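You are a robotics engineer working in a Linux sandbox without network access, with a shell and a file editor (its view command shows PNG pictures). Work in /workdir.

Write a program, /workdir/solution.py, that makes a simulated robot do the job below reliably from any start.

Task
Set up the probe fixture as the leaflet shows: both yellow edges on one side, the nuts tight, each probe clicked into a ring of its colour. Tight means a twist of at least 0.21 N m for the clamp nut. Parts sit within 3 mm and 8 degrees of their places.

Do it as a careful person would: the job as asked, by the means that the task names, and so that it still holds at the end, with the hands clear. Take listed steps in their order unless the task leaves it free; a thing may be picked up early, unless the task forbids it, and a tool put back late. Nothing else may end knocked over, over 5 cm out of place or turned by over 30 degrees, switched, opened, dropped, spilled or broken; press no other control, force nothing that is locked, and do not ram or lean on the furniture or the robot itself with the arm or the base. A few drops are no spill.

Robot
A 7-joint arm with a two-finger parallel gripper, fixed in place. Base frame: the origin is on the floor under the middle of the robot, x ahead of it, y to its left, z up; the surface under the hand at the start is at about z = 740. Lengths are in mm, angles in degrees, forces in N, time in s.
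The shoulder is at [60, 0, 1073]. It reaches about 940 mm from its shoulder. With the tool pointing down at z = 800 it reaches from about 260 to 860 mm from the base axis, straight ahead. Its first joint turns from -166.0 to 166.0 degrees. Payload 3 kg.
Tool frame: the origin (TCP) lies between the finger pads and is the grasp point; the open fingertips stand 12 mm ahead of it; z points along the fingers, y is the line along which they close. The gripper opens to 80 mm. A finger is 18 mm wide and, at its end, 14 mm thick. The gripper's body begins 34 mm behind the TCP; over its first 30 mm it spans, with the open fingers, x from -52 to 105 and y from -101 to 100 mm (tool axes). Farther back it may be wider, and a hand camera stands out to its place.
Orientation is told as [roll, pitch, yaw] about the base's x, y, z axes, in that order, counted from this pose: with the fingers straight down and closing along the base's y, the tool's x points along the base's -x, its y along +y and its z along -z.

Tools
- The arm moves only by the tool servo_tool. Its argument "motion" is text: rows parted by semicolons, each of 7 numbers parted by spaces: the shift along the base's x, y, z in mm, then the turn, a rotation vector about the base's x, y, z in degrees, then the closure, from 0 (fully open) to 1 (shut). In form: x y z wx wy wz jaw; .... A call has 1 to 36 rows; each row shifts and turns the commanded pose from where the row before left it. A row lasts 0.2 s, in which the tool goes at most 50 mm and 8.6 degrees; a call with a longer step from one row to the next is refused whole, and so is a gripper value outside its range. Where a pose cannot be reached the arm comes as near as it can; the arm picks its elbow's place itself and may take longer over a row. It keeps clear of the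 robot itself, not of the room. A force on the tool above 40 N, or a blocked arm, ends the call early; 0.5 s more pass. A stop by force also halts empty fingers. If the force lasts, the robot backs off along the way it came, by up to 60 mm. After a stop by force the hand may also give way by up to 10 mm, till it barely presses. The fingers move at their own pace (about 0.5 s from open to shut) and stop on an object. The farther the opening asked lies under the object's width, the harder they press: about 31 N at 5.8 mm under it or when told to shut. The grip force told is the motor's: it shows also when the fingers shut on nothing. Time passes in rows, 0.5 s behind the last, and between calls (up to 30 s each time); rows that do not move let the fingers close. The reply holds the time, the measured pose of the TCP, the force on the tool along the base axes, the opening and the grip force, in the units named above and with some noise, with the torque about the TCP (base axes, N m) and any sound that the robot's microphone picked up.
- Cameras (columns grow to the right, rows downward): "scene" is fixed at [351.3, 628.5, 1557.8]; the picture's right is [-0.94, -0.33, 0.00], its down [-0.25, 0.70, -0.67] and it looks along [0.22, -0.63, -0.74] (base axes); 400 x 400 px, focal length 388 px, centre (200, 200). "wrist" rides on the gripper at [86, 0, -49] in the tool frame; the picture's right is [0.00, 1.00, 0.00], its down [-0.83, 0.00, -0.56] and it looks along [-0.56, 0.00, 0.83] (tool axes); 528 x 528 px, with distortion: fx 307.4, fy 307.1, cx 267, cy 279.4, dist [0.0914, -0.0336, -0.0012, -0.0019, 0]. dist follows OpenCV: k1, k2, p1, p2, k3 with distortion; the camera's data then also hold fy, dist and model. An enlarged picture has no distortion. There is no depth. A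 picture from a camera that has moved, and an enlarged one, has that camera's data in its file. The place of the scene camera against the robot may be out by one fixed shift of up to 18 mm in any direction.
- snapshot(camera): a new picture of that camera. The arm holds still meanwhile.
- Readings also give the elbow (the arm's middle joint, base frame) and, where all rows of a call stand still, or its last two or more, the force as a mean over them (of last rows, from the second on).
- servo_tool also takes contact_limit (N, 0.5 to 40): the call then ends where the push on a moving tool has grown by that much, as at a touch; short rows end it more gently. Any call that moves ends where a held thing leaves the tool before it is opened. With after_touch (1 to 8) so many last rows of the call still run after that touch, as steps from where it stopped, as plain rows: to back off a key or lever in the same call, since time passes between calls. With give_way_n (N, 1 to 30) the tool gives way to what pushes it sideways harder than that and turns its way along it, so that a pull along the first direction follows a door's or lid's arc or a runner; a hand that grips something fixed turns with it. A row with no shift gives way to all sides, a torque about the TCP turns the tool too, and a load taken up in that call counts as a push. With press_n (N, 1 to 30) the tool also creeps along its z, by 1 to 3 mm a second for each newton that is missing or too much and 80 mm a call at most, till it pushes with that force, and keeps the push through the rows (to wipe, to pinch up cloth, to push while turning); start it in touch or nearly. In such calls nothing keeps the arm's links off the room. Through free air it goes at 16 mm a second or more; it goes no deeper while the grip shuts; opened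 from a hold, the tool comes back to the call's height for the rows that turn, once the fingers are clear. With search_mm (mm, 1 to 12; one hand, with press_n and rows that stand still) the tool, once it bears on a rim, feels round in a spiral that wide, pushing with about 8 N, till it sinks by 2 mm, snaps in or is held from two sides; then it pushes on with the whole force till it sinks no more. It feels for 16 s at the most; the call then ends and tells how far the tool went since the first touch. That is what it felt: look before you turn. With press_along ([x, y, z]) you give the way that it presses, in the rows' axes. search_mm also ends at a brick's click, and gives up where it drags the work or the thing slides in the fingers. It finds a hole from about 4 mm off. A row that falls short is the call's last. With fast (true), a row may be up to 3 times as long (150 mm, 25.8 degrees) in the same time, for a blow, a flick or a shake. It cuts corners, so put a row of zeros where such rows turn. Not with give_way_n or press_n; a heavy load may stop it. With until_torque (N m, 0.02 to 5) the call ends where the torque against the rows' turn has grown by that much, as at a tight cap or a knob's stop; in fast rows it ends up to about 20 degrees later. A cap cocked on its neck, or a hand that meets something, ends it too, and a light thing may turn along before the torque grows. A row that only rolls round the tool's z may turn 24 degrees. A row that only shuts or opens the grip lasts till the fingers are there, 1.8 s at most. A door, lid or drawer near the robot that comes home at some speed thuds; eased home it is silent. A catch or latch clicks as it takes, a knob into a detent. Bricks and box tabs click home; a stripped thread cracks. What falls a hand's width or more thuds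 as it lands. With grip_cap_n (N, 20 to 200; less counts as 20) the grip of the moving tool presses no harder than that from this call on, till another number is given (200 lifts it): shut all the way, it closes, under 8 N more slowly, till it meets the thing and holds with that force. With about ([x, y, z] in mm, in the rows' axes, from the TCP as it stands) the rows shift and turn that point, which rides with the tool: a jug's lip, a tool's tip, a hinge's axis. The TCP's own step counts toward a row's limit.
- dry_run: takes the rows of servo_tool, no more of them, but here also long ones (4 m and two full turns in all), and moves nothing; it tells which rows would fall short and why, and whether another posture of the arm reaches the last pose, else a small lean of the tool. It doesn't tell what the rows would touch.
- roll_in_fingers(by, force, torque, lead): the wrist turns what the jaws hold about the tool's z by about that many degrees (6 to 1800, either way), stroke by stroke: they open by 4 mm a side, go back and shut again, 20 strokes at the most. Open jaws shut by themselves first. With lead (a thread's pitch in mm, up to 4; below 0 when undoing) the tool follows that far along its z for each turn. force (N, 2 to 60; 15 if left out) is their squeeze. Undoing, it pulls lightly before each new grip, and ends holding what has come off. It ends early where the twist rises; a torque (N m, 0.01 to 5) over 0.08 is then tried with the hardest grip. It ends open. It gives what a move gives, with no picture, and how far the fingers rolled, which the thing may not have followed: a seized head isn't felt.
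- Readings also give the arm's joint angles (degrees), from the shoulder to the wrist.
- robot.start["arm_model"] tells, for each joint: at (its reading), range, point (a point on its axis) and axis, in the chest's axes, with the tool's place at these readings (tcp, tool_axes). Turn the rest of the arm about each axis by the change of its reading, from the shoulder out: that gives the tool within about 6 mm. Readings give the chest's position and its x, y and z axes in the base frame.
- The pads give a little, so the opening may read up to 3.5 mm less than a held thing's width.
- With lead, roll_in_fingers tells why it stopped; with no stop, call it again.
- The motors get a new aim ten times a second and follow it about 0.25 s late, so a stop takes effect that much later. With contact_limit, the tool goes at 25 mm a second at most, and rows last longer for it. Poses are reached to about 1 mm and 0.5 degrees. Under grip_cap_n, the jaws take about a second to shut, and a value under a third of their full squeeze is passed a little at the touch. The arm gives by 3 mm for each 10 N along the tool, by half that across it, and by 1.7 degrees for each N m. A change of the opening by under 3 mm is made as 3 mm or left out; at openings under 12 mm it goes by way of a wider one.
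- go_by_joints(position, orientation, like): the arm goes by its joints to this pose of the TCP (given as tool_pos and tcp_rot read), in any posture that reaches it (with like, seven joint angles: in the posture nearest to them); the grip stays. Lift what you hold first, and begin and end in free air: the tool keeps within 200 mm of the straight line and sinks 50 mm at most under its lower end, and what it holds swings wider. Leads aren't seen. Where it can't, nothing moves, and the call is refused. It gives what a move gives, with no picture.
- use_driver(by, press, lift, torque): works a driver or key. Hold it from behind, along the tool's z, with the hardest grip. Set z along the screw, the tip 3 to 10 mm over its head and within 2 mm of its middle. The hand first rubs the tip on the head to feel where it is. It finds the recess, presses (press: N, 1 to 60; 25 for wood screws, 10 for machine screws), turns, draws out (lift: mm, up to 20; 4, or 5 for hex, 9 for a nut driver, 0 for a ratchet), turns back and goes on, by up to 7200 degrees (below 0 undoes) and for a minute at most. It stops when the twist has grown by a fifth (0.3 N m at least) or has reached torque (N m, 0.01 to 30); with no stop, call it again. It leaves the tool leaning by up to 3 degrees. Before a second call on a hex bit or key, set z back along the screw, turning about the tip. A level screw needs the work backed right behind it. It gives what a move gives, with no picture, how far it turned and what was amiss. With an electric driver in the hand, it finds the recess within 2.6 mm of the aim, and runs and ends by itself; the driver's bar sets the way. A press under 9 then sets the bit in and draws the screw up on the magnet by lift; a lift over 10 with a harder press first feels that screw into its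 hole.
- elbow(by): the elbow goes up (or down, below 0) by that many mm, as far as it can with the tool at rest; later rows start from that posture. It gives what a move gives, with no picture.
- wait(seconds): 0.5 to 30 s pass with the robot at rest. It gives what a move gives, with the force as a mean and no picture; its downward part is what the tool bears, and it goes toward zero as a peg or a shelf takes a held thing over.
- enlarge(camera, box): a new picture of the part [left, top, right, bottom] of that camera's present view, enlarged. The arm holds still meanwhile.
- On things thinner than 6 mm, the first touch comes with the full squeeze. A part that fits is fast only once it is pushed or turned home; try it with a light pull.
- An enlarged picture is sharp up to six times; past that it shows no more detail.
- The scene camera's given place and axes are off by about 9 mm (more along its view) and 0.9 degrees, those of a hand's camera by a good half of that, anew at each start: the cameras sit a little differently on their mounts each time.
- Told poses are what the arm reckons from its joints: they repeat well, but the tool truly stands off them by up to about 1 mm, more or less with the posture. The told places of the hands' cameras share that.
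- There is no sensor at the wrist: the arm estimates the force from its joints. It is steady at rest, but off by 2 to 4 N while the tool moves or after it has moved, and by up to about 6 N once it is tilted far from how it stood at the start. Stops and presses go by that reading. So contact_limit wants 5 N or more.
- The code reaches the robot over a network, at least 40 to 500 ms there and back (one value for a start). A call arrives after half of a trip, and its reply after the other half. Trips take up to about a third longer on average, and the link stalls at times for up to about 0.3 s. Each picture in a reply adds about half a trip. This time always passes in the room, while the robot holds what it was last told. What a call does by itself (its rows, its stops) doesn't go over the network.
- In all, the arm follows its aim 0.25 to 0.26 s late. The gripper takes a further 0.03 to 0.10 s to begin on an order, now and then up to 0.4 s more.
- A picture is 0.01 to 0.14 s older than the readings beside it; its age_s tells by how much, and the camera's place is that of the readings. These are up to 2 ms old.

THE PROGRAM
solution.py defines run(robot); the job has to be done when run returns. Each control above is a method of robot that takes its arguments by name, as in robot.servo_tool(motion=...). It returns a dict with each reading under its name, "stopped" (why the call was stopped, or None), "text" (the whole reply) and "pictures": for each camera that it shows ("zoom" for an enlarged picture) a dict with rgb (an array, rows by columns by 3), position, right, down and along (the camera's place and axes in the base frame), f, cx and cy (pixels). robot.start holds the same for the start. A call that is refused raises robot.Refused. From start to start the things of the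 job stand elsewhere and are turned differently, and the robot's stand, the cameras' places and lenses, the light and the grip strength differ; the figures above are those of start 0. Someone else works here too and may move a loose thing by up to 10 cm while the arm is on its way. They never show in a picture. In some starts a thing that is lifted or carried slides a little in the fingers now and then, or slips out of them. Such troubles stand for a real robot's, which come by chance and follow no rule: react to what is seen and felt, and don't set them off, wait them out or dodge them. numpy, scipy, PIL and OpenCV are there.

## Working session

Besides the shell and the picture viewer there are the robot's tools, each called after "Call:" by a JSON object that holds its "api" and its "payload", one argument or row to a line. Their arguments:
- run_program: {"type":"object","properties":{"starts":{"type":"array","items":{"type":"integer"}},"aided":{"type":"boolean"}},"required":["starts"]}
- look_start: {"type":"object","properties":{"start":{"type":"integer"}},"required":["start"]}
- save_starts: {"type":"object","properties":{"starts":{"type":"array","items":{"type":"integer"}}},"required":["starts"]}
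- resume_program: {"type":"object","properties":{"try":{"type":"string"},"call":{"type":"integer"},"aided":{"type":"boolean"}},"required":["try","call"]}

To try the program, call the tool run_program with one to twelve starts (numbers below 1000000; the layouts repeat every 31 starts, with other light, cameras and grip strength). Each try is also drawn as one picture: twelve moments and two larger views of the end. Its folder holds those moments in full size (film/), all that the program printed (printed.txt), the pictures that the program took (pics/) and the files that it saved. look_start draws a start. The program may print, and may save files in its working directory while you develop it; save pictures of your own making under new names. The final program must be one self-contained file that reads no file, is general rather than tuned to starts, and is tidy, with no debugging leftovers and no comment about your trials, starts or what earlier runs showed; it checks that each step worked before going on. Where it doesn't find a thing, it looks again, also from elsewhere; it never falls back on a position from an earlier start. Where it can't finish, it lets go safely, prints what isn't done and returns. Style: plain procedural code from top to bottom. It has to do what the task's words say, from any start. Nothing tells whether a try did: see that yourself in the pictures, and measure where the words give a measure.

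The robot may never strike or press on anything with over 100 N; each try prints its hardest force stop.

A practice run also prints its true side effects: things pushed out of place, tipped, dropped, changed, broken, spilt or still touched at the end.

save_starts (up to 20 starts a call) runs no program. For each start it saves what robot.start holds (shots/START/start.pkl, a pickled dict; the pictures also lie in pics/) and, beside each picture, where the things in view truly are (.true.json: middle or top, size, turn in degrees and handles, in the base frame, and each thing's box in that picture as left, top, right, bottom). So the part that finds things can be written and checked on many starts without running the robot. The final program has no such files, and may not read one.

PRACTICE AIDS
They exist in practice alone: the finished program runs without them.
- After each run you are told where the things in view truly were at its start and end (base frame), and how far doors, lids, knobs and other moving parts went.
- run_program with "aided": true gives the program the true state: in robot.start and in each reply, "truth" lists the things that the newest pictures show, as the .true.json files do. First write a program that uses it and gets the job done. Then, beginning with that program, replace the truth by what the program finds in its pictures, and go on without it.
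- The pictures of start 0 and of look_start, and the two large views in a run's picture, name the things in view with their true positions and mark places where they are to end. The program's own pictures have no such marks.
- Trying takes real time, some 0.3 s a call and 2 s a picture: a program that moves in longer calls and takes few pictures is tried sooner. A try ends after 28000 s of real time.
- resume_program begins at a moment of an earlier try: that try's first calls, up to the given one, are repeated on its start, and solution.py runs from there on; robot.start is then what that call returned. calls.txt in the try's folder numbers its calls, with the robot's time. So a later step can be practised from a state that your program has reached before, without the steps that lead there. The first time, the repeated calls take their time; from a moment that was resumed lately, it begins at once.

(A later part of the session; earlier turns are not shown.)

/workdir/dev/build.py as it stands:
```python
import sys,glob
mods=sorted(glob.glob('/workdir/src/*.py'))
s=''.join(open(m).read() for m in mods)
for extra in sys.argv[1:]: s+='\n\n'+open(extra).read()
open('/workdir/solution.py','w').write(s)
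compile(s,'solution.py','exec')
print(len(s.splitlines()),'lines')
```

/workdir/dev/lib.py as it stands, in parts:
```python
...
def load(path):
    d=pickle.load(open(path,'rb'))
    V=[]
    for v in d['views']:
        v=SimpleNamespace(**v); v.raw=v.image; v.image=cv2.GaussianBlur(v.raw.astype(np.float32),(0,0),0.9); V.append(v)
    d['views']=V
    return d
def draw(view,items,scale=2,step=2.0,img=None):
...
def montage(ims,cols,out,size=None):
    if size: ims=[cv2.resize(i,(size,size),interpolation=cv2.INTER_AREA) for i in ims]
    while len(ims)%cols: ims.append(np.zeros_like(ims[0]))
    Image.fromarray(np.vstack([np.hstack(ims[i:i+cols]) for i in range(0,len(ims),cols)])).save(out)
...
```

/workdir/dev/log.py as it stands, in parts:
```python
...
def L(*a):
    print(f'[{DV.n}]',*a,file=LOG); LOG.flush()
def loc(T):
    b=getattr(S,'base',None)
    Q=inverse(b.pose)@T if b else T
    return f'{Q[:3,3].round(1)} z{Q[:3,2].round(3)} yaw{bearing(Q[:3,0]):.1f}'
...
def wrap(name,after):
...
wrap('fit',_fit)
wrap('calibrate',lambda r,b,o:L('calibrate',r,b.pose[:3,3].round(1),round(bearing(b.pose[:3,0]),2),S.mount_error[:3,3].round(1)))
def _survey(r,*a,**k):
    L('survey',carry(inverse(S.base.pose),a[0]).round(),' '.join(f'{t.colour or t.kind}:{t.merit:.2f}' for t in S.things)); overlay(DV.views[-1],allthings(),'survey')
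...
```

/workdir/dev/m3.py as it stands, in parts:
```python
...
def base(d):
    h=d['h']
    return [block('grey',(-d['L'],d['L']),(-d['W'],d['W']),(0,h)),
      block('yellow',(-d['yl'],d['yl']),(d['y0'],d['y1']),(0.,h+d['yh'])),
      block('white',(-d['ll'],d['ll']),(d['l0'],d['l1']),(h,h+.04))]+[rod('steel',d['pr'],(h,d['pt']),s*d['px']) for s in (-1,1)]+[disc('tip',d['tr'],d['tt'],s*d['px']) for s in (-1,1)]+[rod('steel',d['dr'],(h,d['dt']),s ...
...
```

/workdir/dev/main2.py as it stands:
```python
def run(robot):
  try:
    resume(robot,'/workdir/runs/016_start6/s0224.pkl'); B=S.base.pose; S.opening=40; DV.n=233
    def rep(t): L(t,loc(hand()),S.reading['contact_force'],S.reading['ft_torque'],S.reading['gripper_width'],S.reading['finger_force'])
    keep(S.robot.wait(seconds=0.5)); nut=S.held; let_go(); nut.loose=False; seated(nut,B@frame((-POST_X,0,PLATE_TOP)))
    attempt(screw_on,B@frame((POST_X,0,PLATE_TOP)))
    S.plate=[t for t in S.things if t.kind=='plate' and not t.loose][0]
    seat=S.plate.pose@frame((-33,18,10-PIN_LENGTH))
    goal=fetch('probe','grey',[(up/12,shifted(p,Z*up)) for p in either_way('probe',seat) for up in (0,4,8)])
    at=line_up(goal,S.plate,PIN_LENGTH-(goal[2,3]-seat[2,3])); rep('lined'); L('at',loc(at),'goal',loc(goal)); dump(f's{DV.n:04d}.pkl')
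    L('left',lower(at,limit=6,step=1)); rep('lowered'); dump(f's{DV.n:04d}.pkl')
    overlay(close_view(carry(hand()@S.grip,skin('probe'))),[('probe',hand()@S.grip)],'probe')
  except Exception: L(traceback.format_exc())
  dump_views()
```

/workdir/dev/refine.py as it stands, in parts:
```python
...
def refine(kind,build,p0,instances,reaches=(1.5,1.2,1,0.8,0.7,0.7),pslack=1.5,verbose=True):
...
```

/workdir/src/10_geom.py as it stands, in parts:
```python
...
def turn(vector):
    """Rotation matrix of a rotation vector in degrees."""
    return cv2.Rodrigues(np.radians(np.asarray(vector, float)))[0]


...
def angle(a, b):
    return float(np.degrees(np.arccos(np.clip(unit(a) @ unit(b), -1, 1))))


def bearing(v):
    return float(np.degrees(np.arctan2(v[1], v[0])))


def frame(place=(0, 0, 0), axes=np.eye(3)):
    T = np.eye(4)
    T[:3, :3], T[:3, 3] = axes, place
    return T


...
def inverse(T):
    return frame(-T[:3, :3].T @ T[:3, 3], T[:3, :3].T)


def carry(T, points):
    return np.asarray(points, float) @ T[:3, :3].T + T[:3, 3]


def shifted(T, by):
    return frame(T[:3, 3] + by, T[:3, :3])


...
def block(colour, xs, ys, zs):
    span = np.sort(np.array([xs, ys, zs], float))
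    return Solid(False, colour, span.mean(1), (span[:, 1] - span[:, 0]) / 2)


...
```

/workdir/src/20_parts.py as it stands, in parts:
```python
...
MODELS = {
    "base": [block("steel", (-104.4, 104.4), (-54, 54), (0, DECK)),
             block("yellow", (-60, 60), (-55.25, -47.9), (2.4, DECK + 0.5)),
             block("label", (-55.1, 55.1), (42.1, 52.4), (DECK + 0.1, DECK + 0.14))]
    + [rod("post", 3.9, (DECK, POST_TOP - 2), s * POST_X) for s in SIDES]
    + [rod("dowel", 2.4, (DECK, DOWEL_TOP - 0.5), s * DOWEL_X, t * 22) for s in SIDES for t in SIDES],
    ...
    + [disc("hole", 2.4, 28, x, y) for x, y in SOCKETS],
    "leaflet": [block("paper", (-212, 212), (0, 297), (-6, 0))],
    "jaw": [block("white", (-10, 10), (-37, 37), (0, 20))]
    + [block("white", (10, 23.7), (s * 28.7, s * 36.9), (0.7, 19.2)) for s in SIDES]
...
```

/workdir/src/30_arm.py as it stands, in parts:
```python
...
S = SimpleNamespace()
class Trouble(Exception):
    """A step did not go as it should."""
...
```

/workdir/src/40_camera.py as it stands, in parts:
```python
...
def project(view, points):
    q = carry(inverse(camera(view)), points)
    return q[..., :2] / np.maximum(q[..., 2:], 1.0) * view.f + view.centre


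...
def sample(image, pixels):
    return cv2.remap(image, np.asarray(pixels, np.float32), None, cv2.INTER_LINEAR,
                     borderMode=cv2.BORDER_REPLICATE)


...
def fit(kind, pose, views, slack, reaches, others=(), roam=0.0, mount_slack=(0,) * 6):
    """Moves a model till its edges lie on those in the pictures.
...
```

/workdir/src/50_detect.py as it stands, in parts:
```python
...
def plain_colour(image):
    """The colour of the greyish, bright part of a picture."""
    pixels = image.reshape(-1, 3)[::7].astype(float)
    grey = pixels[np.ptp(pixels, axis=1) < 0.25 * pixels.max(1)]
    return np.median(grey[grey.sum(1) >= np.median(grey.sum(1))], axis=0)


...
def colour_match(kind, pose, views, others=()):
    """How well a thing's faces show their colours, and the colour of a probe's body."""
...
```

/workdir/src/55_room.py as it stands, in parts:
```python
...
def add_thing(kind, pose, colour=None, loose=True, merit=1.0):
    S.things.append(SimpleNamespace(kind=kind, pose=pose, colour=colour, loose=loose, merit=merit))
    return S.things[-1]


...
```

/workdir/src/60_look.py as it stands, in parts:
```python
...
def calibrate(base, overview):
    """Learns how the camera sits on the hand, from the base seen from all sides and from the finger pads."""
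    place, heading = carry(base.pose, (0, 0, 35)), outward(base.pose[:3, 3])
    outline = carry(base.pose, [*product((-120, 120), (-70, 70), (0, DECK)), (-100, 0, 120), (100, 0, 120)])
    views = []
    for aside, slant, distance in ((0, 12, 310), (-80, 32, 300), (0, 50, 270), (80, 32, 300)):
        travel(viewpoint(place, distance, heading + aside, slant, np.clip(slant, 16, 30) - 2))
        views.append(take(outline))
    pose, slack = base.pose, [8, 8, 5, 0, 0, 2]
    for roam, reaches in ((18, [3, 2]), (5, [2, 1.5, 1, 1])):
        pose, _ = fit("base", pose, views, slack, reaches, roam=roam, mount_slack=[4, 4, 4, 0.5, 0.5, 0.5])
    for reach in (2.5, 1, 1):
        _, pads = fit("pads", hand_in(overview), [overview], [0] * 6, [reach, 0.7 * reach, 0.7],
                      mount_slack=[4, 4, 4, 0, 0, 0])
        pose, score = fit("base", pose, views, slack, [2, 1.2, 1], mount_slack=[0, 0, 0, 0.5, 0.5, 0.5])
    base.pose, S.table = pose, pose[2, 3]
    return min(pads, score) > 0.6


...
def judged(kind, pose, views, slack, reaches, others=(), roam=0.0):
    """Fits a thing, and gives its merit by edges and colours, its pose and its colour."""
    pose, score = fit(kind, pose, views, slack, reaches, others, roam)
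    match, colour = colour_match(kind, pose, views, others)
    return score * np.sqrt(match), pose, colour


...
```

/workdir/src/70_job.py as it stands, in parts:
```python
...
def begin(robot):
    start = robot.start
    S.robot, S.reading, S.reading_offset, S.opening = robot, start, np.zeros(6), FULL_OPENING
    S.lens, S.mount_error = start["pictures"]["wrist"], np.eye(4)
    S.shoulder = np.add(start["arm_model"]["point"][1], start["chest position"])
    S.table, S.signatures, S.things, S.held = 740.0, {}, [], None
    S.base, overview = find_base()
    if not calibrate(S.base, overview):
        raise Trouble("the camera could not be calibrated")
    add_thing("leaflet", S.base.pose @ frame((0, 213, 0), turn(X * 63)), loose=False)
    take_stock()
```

View /workdir/m.png

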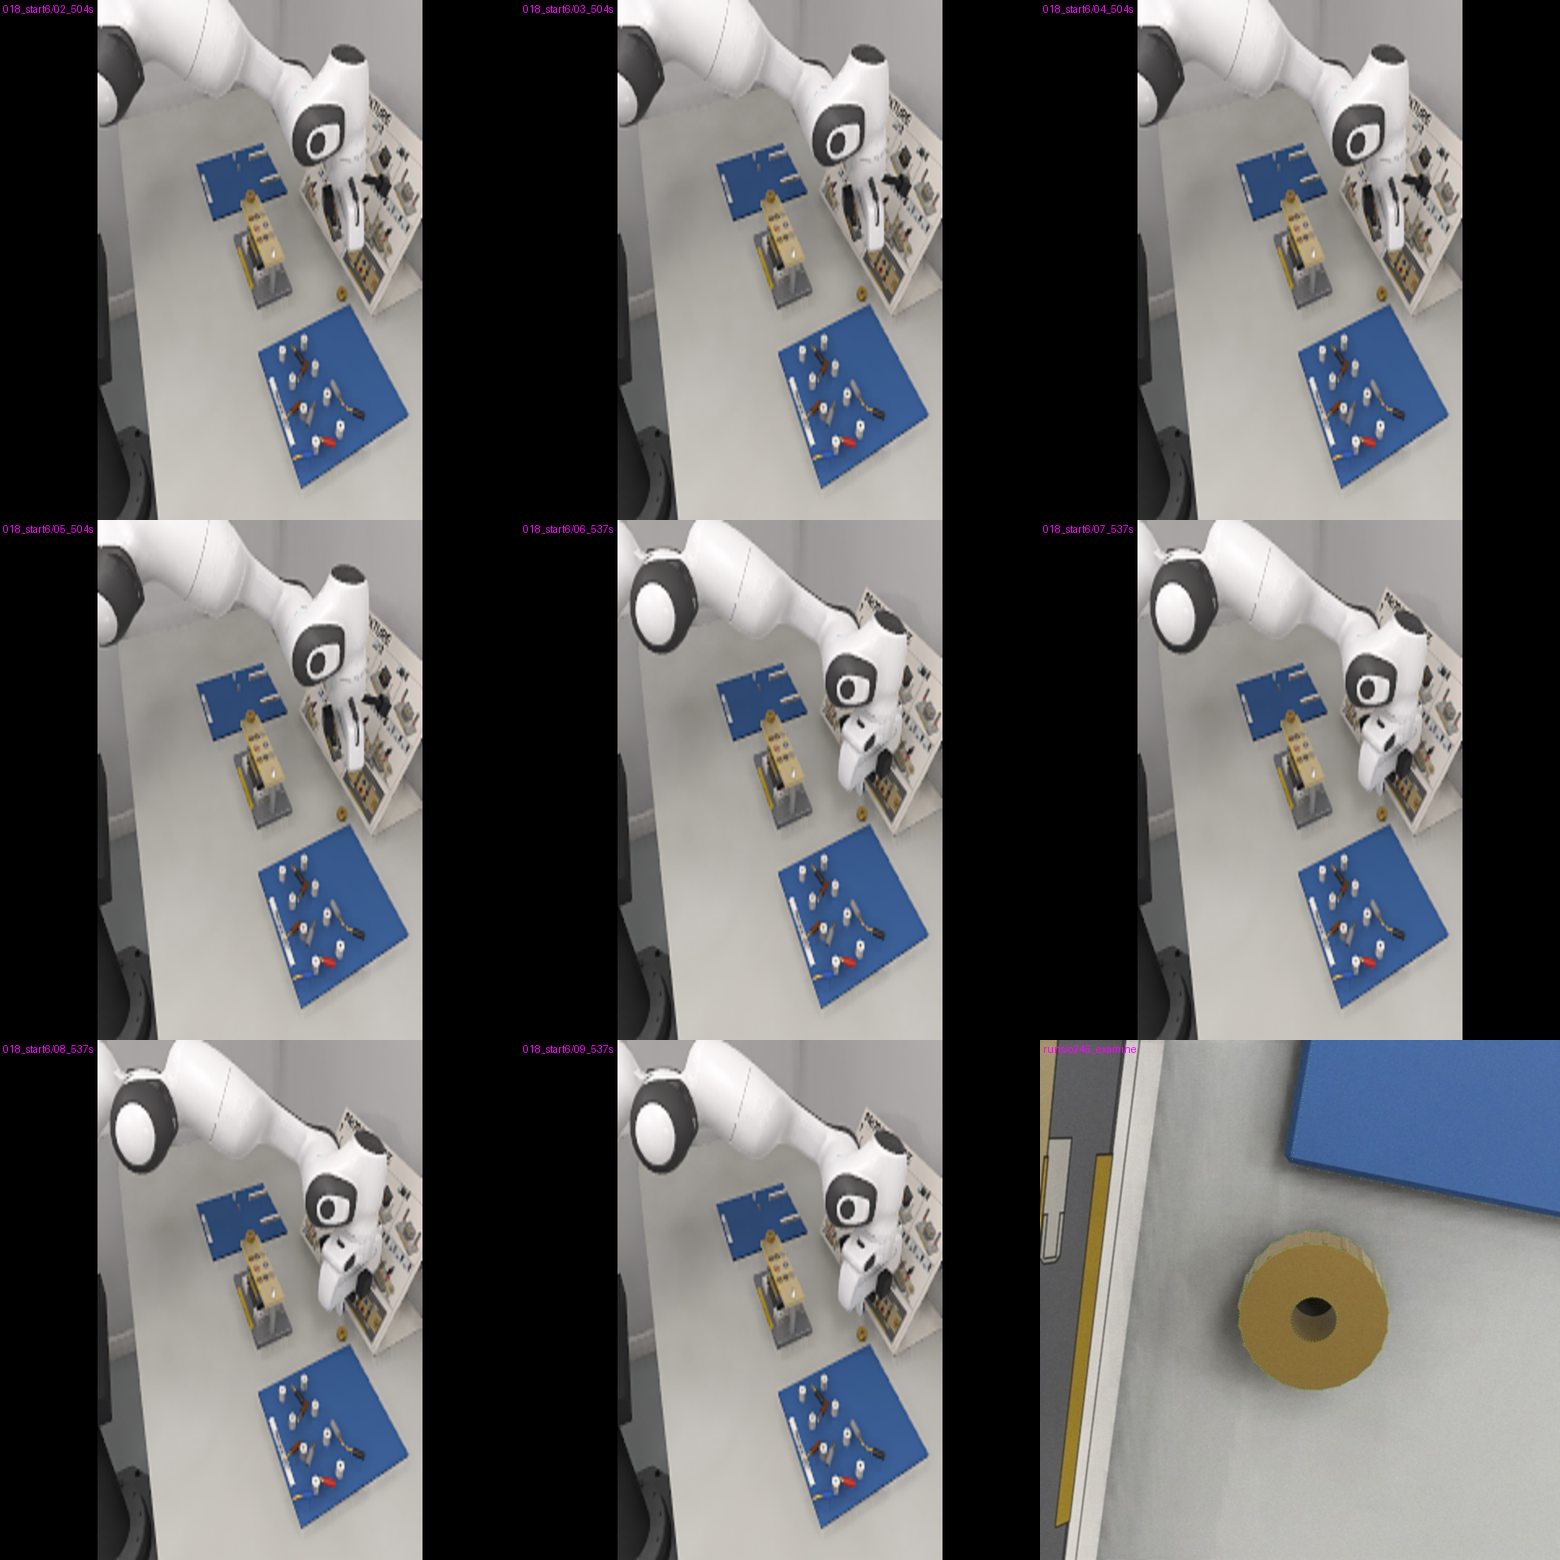

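```bash
cd /workdir && cat > dev/t9.py <<'EOF'
exec(open('/workdir/dev/lib.py').read())
ims=[]
for s in (1,4,6,9,11,12,13,20,25,26,28):
    d=load(f'/workdir/runs/009_start{s}/data.pkl'); S.mount_error=d['D']; B=shifted(d['B'],-2*Z)
    P=B @ frame((0, 213, 0), turn(X * 63))
    S.base=SimpleNamespace(pose=B)
    Q,sc=fit('leaflet',P,d['views'][:5],[8,8,3,3,1,2],[8,6,4,3,2],roam=10)
    R=inverse(B)@Q
    print(s,R[:3,3].round(1),round(angle(R[:3,1],Y),1),round(bearing(R[:3,0]),1),round(sc,2))
    ims.append(draw(d['views'][0],[('leaflet',P,(255,0,255)),('leaflet',Q,(0,255,0))],scale=1,step=1))
montage(ims,4,'/workdir/m.png',400)
EOF
python dev/t9.py
```

```text
1 [  4.6 217.5   5.4] 64.7 0.0 0.66
4 [ 11.4 208.3   4.6] 61.8 1.0 0.87
6 [  5.5 216.7   6. ] 64.8 -0.1 0.79
9 [ -5.8 208.1   6.1] 62.4 -2.4 0.9
11 [ -1.2 214.1   5.6] 58.8 -0.3 0.86
12 [  4.9 215.6   5.8] 63.7 -0.4 0.79
13 [ -2.1 211.6   5.8] 63.5 0.9 0.73
20 [ -0.5 213.3   5.7] 58.4 -0.2 0.83
25 [ -1.5 212.7   5.7] 58.6 -0.5 0.83
26 [  2.3 207.7   5.4] 63.3 1.8 0.76
28 [ -4.9 208.1   5.9] 63.6 -2.8 0.78
```

View /workdir/m.png

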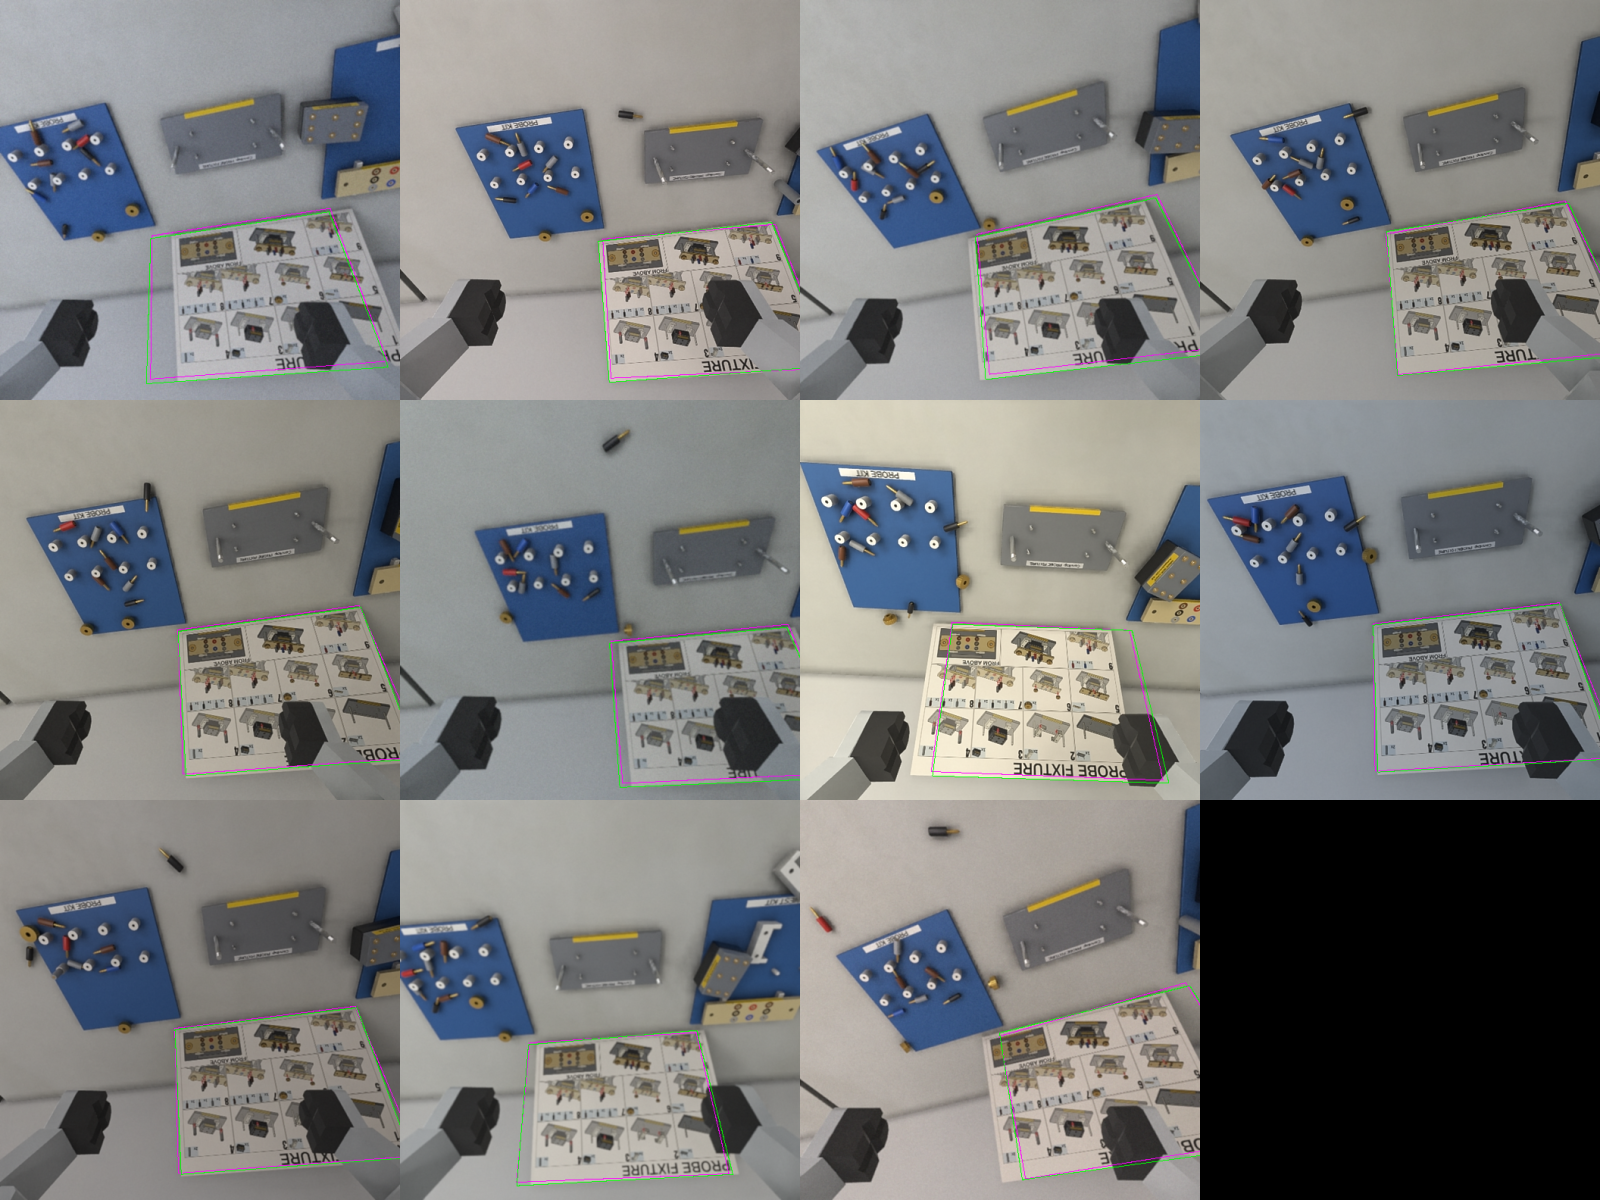

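```bash
cd /workdir && cat > dev/r4.py <<'EOF'
exec(open('/workdir/dev/refine.py').read())
inst=[];ims=[]
MODELS['leaflet']=[block("paper", (-212, 212), (0, 297), (-0.02, 0.02))]
for s in (1,4,6,9,11,12,13,20,25,26,28):
    d=load(f'/workdir/runs/009_start{s}/data.pkl'); S.mount_error=d['D']; B=shifted(d['B'],-2*Z)
    S.base=SimpleNamespace(pose=B); t=time.time()
    res=[fit('leaflet',B @ frame((x, 213, 5), turn(X * 62)),d['views'][:5],[15,15,4,3,3,3],[12,8,5,3,2]) for x in range(-80,81,20)]
    Q,sc=max(res,key=lambda r:r[1])
    R=inverse(B)@Q
    print(s,R[:3,3].round(1),round(angle(R[:3,1],Y),1),round(bearing(R[:3,0]),1),round(sc,2),[round(r[1],2) for r in res],round(time.time()-t,1))
    inst.append((d['views'][:5],Q,np.array([3,3,3,1,1,1.]),[],d['D']))
p,poses=refine('leaflet',lambda p:[block("paper", (-p.w, p.w), (0, p.h), (-0.02, 0.02))],dict(w=212,h=301),inst,reaches=(8,5,3,2),pslack=5)
for i,Q in zip(inst,poses):
    S.mount_error=i[4]; ims.append(draw(i[0][0],[('leaflet',Q,(0,255,0))],scale=1,step=1))
montage(ims,4,'/workdir/m.png',400)
EOF
python dev/r4.py
```

```text
1 [-52.6 217.3   5.8] 63.8 -0.3 0.8 [0.74, 0.8, 0.79, 0.69, 0.63, 0.59, 0.57, 0.6, 0.56] 0.4
4 [ 12.3 207.5   4.9] 61.3 1.3 0.89 [0.72, 0.73, 0.75, 0.77, 0.89, 0.76, 0.68, 0.68, 0.68] 0.3
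6 [ 27.6 217.6   5.1] 59.1 -0.1 0.85 [0.78, 0.73, 0.73, 0.7, 0.74, 0.85, 0.85, 0.62, 0.63] 0.3
9 [-84.3 211.5   5.6] 63.5 -2.3 0.72 [0.72, 0.58, 0.59, 0.63, 0.7, 0.58, 0.53, 0.53, 0.5] 0.3
11 [ -1.1 214.5   5. ] 58.9 -0.3 0.87 [0.72, 0.74, 0.73, 0.75, 0.87, 0.75, 0.67, 0.66, 0.6] 0.4
12 [-17.3 216.1   5.6] 63.4 -0.7 0.93 [0.72, 0.7, 0.79, 0.93, 0.75, 0.68, 0.67, 0.63, 0.61] 0.3
13 [ 62.  212.5   5.8] 63.4 0.9 0.79 [0.58, 0.64, 0.67, 0.69, 0.7, 0.75, 0.77, 0.79, 0.75] 0.3
20 [ -0.4 213.9   4.9] 58.5 -0.2 0.85 [0.69, 0.71, 0.68, 0.75, 0.85, 0.74, 0.67, 0.68, 0.65] 0.3
25 [ -1.3 213.2   5.1] 58.7 -0.5 0.82 [0.71, 0.73, 0.73, 0.76, 0.82, 0.74, 0.68, 0.67, 0.66] 0.4
26 [-39.7 206.4   5.3] 63.3 1.8 0.81 [0.73, 0.74, 0.81, 0.7, 0.73, 0.68, 0.62, 0.62, 0.62] 0.4
28 [-68.4 211.2   5.9] 63.9 -2.7 0.78 [0.7, 0.78, 0.71, 0.74, 0.55, 0.78, 0.67, 0.55, 0.51] 0.3
met 0.839 w=209.69 h=299.26
met 0.864 w=209.79 h=299.80
met 0.867 w=209.83 h=299.86
met 0.866 w=209.85 h=299.86
sd w=0.03 h=0.04
```

View /workdir/m.png

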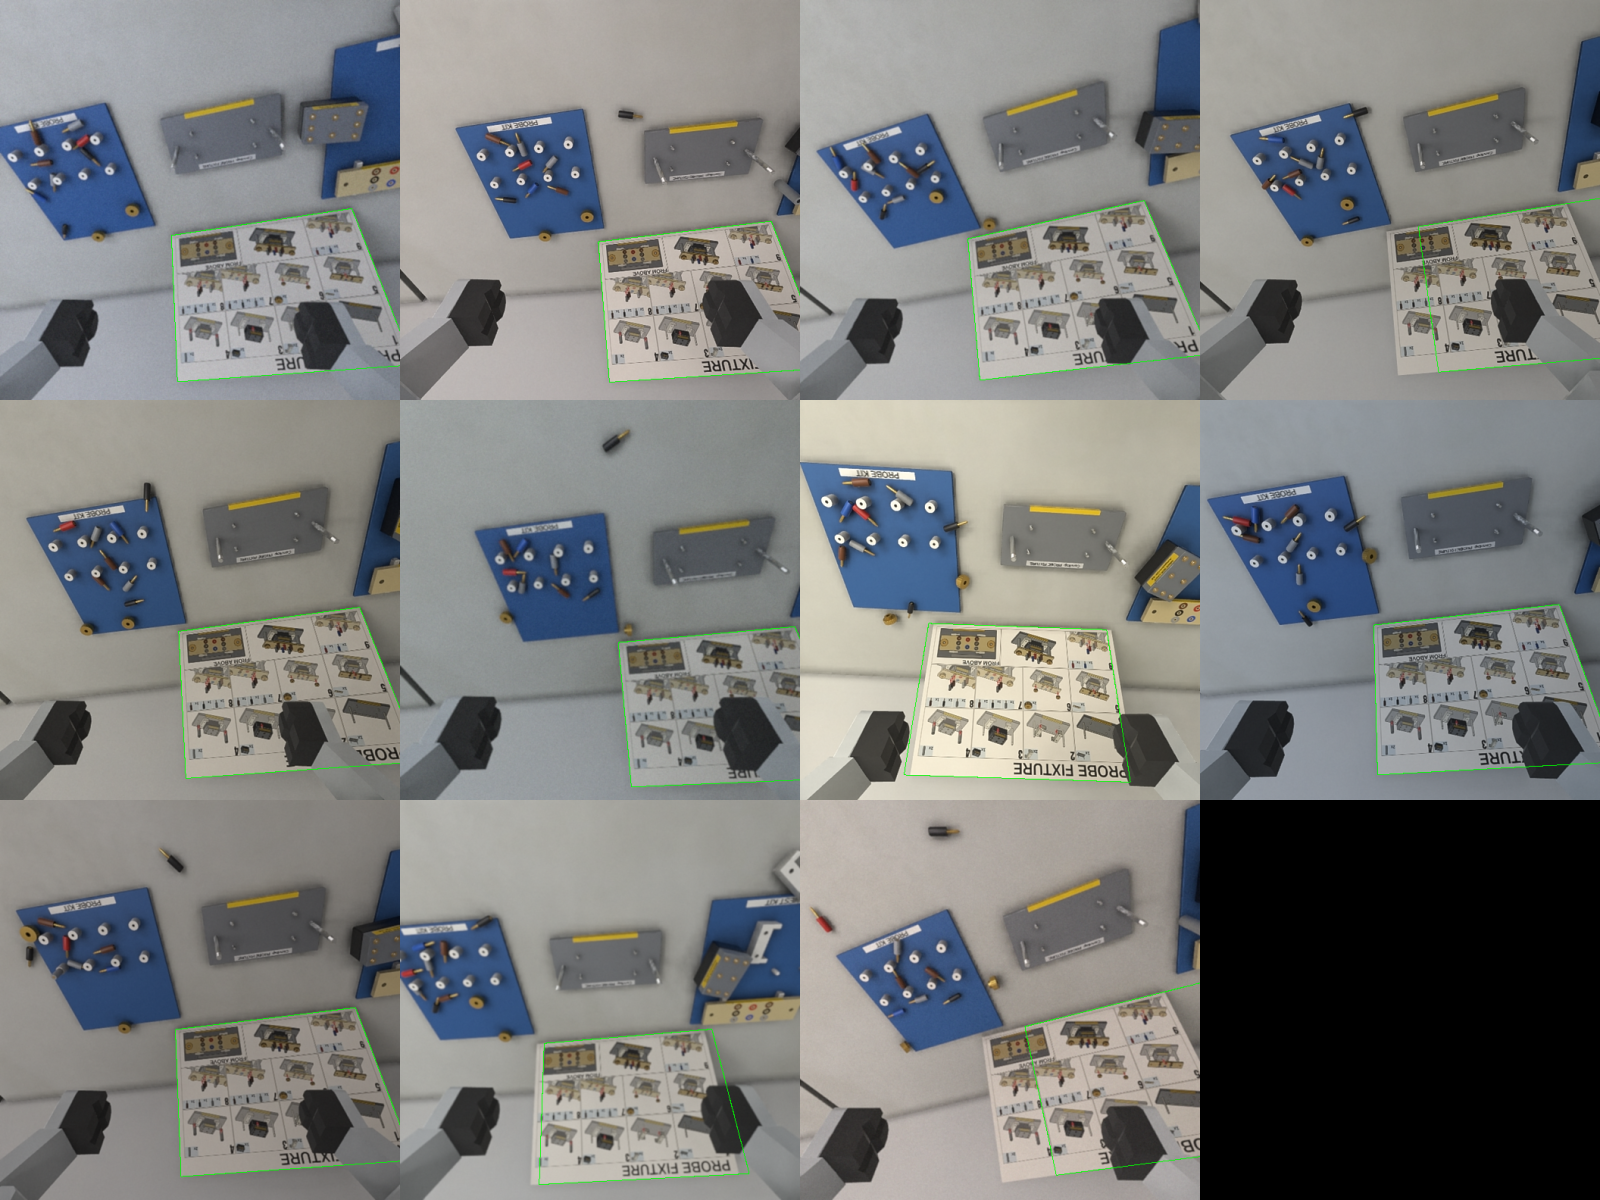

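```bash
cd /workdir && cat >> dev/r4.py <<'EOF'
out=[]
for j in (5,6,4,2):
    S.mount_error=inst[j][4]; g=np.stack(np.broadcast_arrays(np.arange(-230,230,.6)[None],np.arange(320,-15,-.6)[:,None],0.),-1)
    v=inst[j][0][0]
    im=sample(v.raw,project(v,carry(poses[j],g))).copy()
    for x in range(-200,201,50): cv2.putText(im,str(x),(int((x+230)/.6)-10,12),0,.4,(255,0,0)); cv2.line(im,(int((x+230)/.6),14),(int((x+230)/.6),24),(255,0,0))
    for y in range(0,301,50): cv2.putText(im,str(y),(0,int((320-y)/.6)),0,.4,(255,0,0)); cv2.line(im,(22,int((320-y)/.6)),(32,int((320-y)/.6)),(255,0,0))
    out.append(im)
montage(out,2,'/workdir/m.png')
EOF
python dev/r4.py | tail -1
```

```text
sd w=0.03 h=0.04
```

View /workdir/m.png

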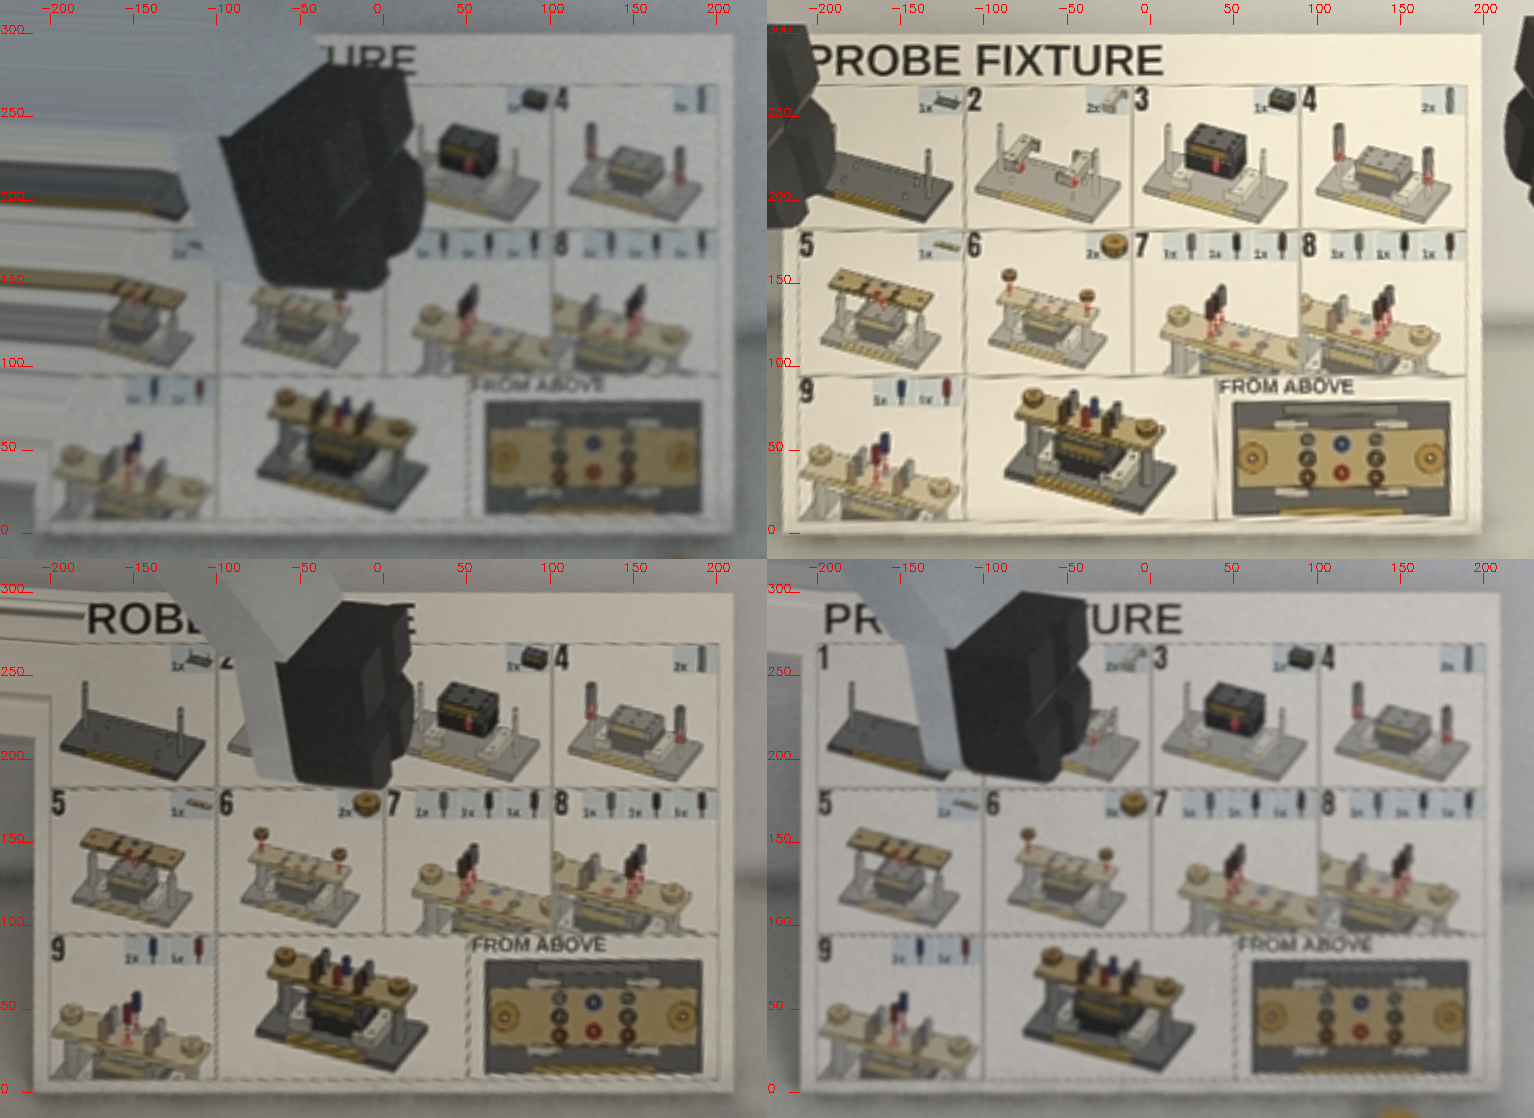

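```bash
cd /workdir && python - <<'EOF'
s=open('src/20_parts.py').read()
s=s.replace('''    "leaflet": [block("paper", (-212, 212), (0, 297), (-6, 0))],
''','''    "leaflet": [block("paper", (-210, 210), (0, 300), (-0.04, 0)),
                block("steel", (60.5, 191), (11, 79.5), (0, 0.04)),
                block("tan", (63, 188.5), (27.5, 63), (0.1, 0.14)),
                block(None, (-212, 212), (-3, 302), (-200, -0.2))],
''')
open('src/20_parts.py','w').write(s)
s=open('src/60_look.py').read()
s=s.replace('''    return min(pads, score) > 0.6
''','''    if min(pads, score) < 0.6:
        raise Trouble("the camera could not be calibrated")
    return views


def find_leaflet(views):
    found = [judged("leaflet", S.base.pose @ frame((x, 213, 5), turn(X * 62)), views,
                    [10, 10, 2, 3, 1, 3], [10, 7, 5, 3, 2]) for x in range(-130, 131, 13)]
    add_thing("leaflet", max(found, key=lambda item: item[0])[1], loose=False)
''')
open('src/60_look.py','w').write(s)
s=open('src/70_job.py').read()
s=s.replace('''    if not calibrate(S.base, overview):
        raise Trouble("the camera could not be calibrated")
    add_thing("leaflet", S.base.pose @ frame((0, 213, 0), turn(X * 63)), loose=False)
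''','''    find_leaflet([overview] + calibrate(S.base, overview))
''')
open('src/70_job.py','w').write(s)
s=open('dev/log.py').read()
s=s.replace("L('calibrate',r,b.pose","L('calibrate',b.pose")
s=s.replace("def _survey(","wrap('find_leaflet',lambda r,v:L('leaflet',loc(S.things[-1].pose)))\ndef _survey(")
open('dev/log.py','w').write(s)
EOF
cat > dev/t9.py <<'EOF'
exec(open('/workdir/dev/lib.py').read())
ims=[]
for s in (1,4,6,9,11,12,13,20,25,26,28):
    d=load(f'/workdir/runs/009_start{s}/data.pkl'); S.mount_error=d['D']; B=shifted(d['B'],-2*Z)
    S.base=SimpleNamespace(pose=B); S.things=[]; S.table_colour=plain_colour(d['views'][0].image); t=time.time()
    find_leaflet(d['views'][:5]); Q=S.things[0].pose
    R=inverse(B)@Q
    print(s,R[:3,3].round(1),round(angle(R[:3,1],Y),1),round(bearing(R[:3,0]),1),fit('leaflet',Q,d['views'][:5],[0]*6,[2])[1],colour_match('leaflet',Q,d['views'][:5]),round(time.time()-t,1))
    ims.append(draw(d['views'][0],[('leaflet',Q,(0,255,0))],scale=1,step=1))
montage(ims,4,'/workdir/m.png',400)
EOF
python dev/t9.py
```

```text
1 [-46.9 218.2   5.2] 60.2 0.0 0.9149102362865148 (0.4434000816406724, None) 1.1
4 [ 14.3 206.8   5.2] 60.2 2.7 0.9641052853554822 (0.410015715157036, None) 1.1
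6 [ 27.6 216.6   6. ] 60.5 -0.1 0.9643487413167566 (0.43157792648181154, None) 1.1
9 [ -2.4 208.4   5.5] 59.9 -2.2 0.96196704595209 (0.38514942547084113, None) 1.1
11 [ -0.2 213.6   5.9] 60.3 -0.0 0.9617432423754623 (0.3586891504519666, None) 1.1
12 [-15.4 216.    5.7] 60.6 -0.3 0.9622471139828034 (0.39516114639597144, None) 1.1
13 [ 45.1 212.8   5.3] 59.9 0.8 0.9628611840223597 (0.40597976435145694, None) 1.1
20 [  0.2 213.1   5.6] 60.1 -0.0 0.9688357922219687 (0.40447068018645627, None) 1.1
25 [ -0.1 212.6   5.5] 59.9 -0.1 0.9559900966546797 (0.37406636048616354, None) 1.1
26 [-17.6 207.3   5.2] 60.0 1.9 0.9703055652351914 (0.402412812066254, None) 1.1
28 [ 42.7 206.3   5.5] 60.1 -2.7 0.9685261357805465 (0.39078182717719506, None) 1.1
```

View /workdir/m.png

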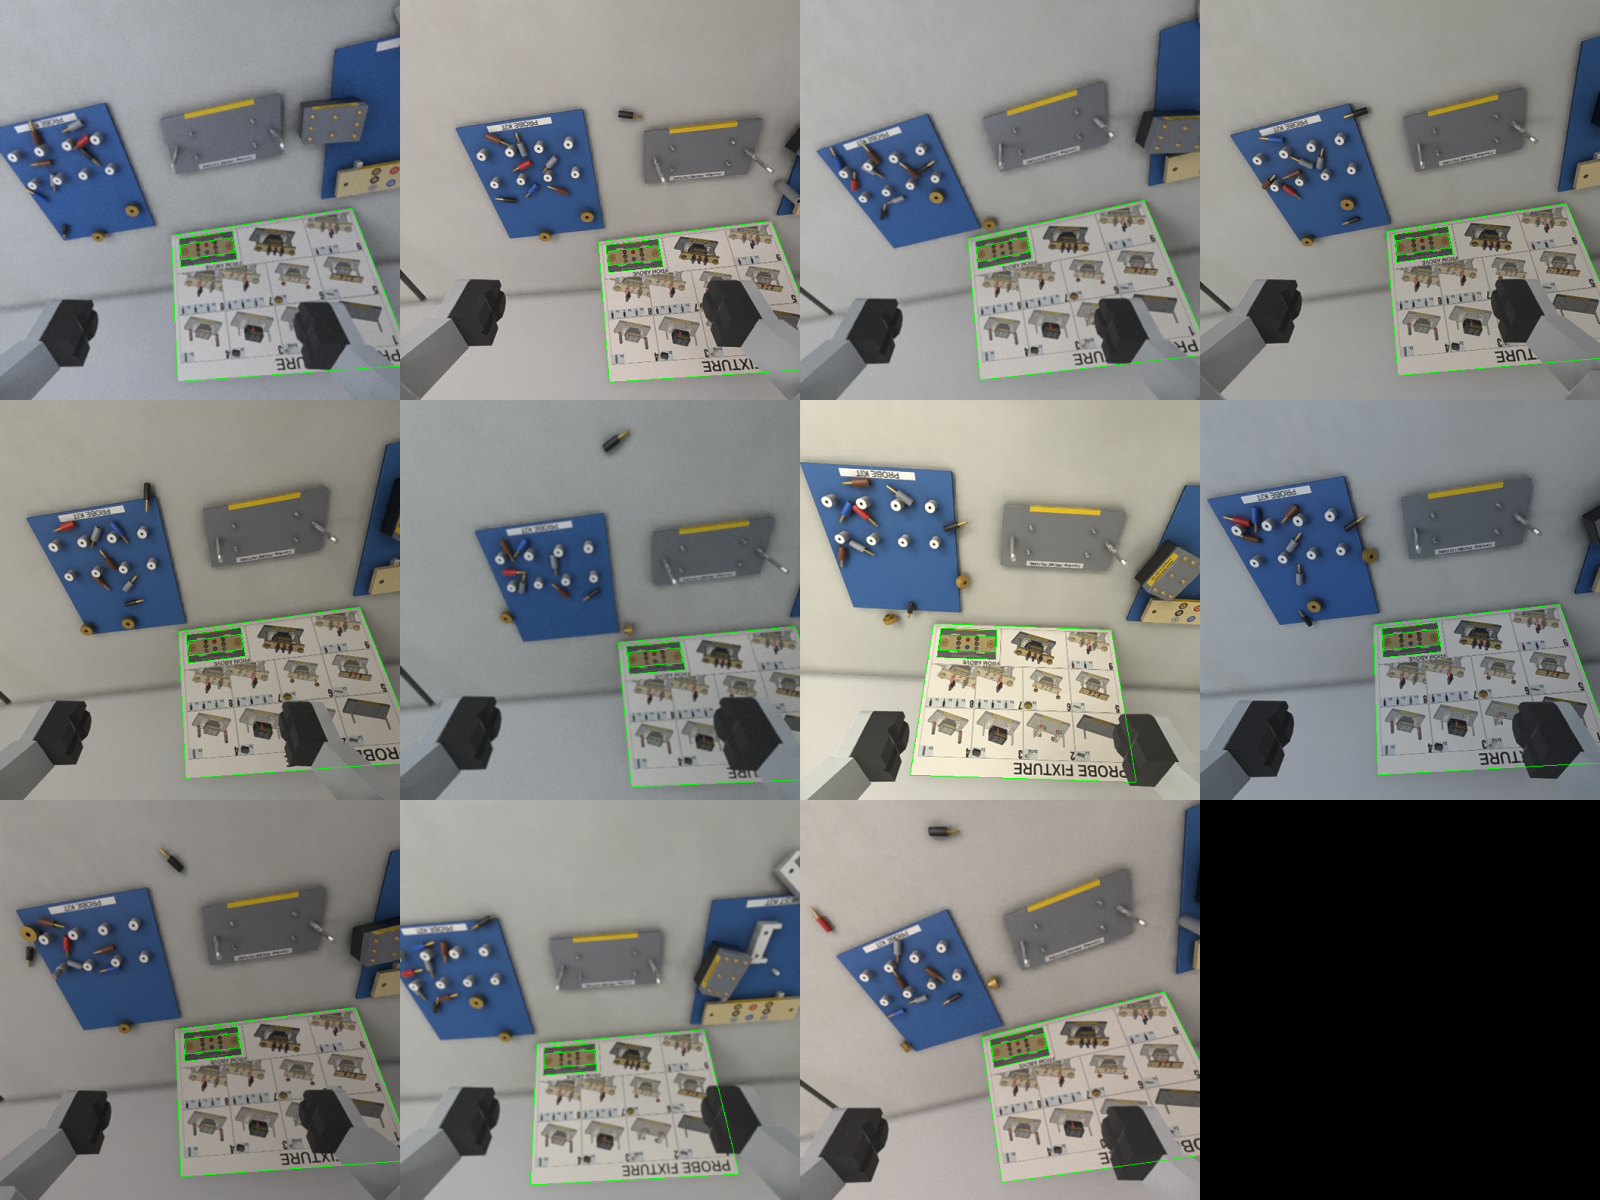

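```bash
cd /workdir && sed -i 's/frame((x, 213, 5), turn(X \* 62))/frame((x, 213, 5), turn(X * 60))/; s/\[10, 10, 2, 3, 1, 3\], \[10, 7/[10, 10, 2, 2, 2, 3], [10, 7/' src/60_look.py && sed -i "s/^    def rep(t)/    [t for t in S.things if t.kind=='leaflet'][0].pose=B@frame((27.6,216.6,6),turn(X*60))\n    def rep(t)/" dev/main2.py && python dev/build.py dev/log.py dev/main2.py
```

```text
1590 lines
```

Call:
{"api": "resume_program", "payload": {
  "try": "016_start6",
  "call": 233
}}

```text
start 6: the program ran to its end; ended at 750 s after 81 calls; force stops 0; side effects: pf probe is still touched; picture: runs/019_start6/film.png
truly, at the start (base frame, mm): nest jaw middle [568.0, 290.0, 758.0], turned -60.0 degrees; spacer tube middle [665.0, 320.0, 783.0], turned 90.0 degrees; nest jaw middle [511.0, 200.0, 756.0], turned 176.0 degrees; spacer tube middle [672.0, 234.0, 783.0], turned 126.0 degrees; master unit middle [670.0, 130.0, 777.0], turned -104.0 degrees; probe plate middle [755.0, 235.0, 765.0], turned -90.0 degrees; clamp nut middle [800.0, -243.0, 748.0], turned 92.0 degrees; clamp nut middle [689.0, -325.0, 756.0], turned 64.0 degrees; brown probe middle [565.0, -406.0, 754.0], turned 102.0 degrees; black probe middle [621.0, -316.0, 754.0], turned 17.0 degrees; grey probe middle [602.0, -425.0, 754.0], turned 127.0 degrees; brown probe middle [617.0, -353.0, 754.0], turned 119.0 degrees; black probe middle [695.0, -461.0, 754.0], turned 48.0 degrees; grey probe middle [676.0, -419.0, 754.0], turned 5.0 degrees; red probe middle [609.0, -475.0, 754.0], turned 55.0 degrees; blue probe middle [555.0, -477.0, 754.0], turned 78.0 degrees
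truly, at the end (base frame, mm): nest jaw middle [619.0, -27.0, 764.0], turned 90.0 degrees; spacer tube middle [619.0, -161.0, 789.0], turned 142.0 degrees; nest jaw middle [619.0, -122.0, 764.0], turned -90.0 degrees; spacer tube middle [620.0, 11.0, 789.0], turned -158.0 degrees; master unit middle [619.0, -75.0, 783.0], turned -90.0 degrees; probe plate middle [620.0, -74.0, 829.0], turned -90.0 degrees; clamp nut middle [620.0, -161.0, 842.0], turned 100.0 degrees; clamp nut middle [619.0, 11.0, 842.0], turned 164.0 degrees; brown probe middle [565.0, -406.0, 754.0], turned 102.0 degrees; black probe middle [621.0, -316.0, 754.0], turned 17.0 degrees; grey probe middle [638.0, -41.0, 848.0], turned 24.0 degrees; brown probe middle [617.0, -353.0, 754.0], turned 119.0 degrees; black probe middle [695.0, -461.0, 754.0], turned 48.0 degrees; grey probe middle [676.0, -419.0, 754.0], turned 5.0 degrees; red probe middle [609.0, -475.0, 754.0], turned 55.0 degrees; blue probe middle [555.0, -477.0, 754.0], turned 78.0 degrees
```

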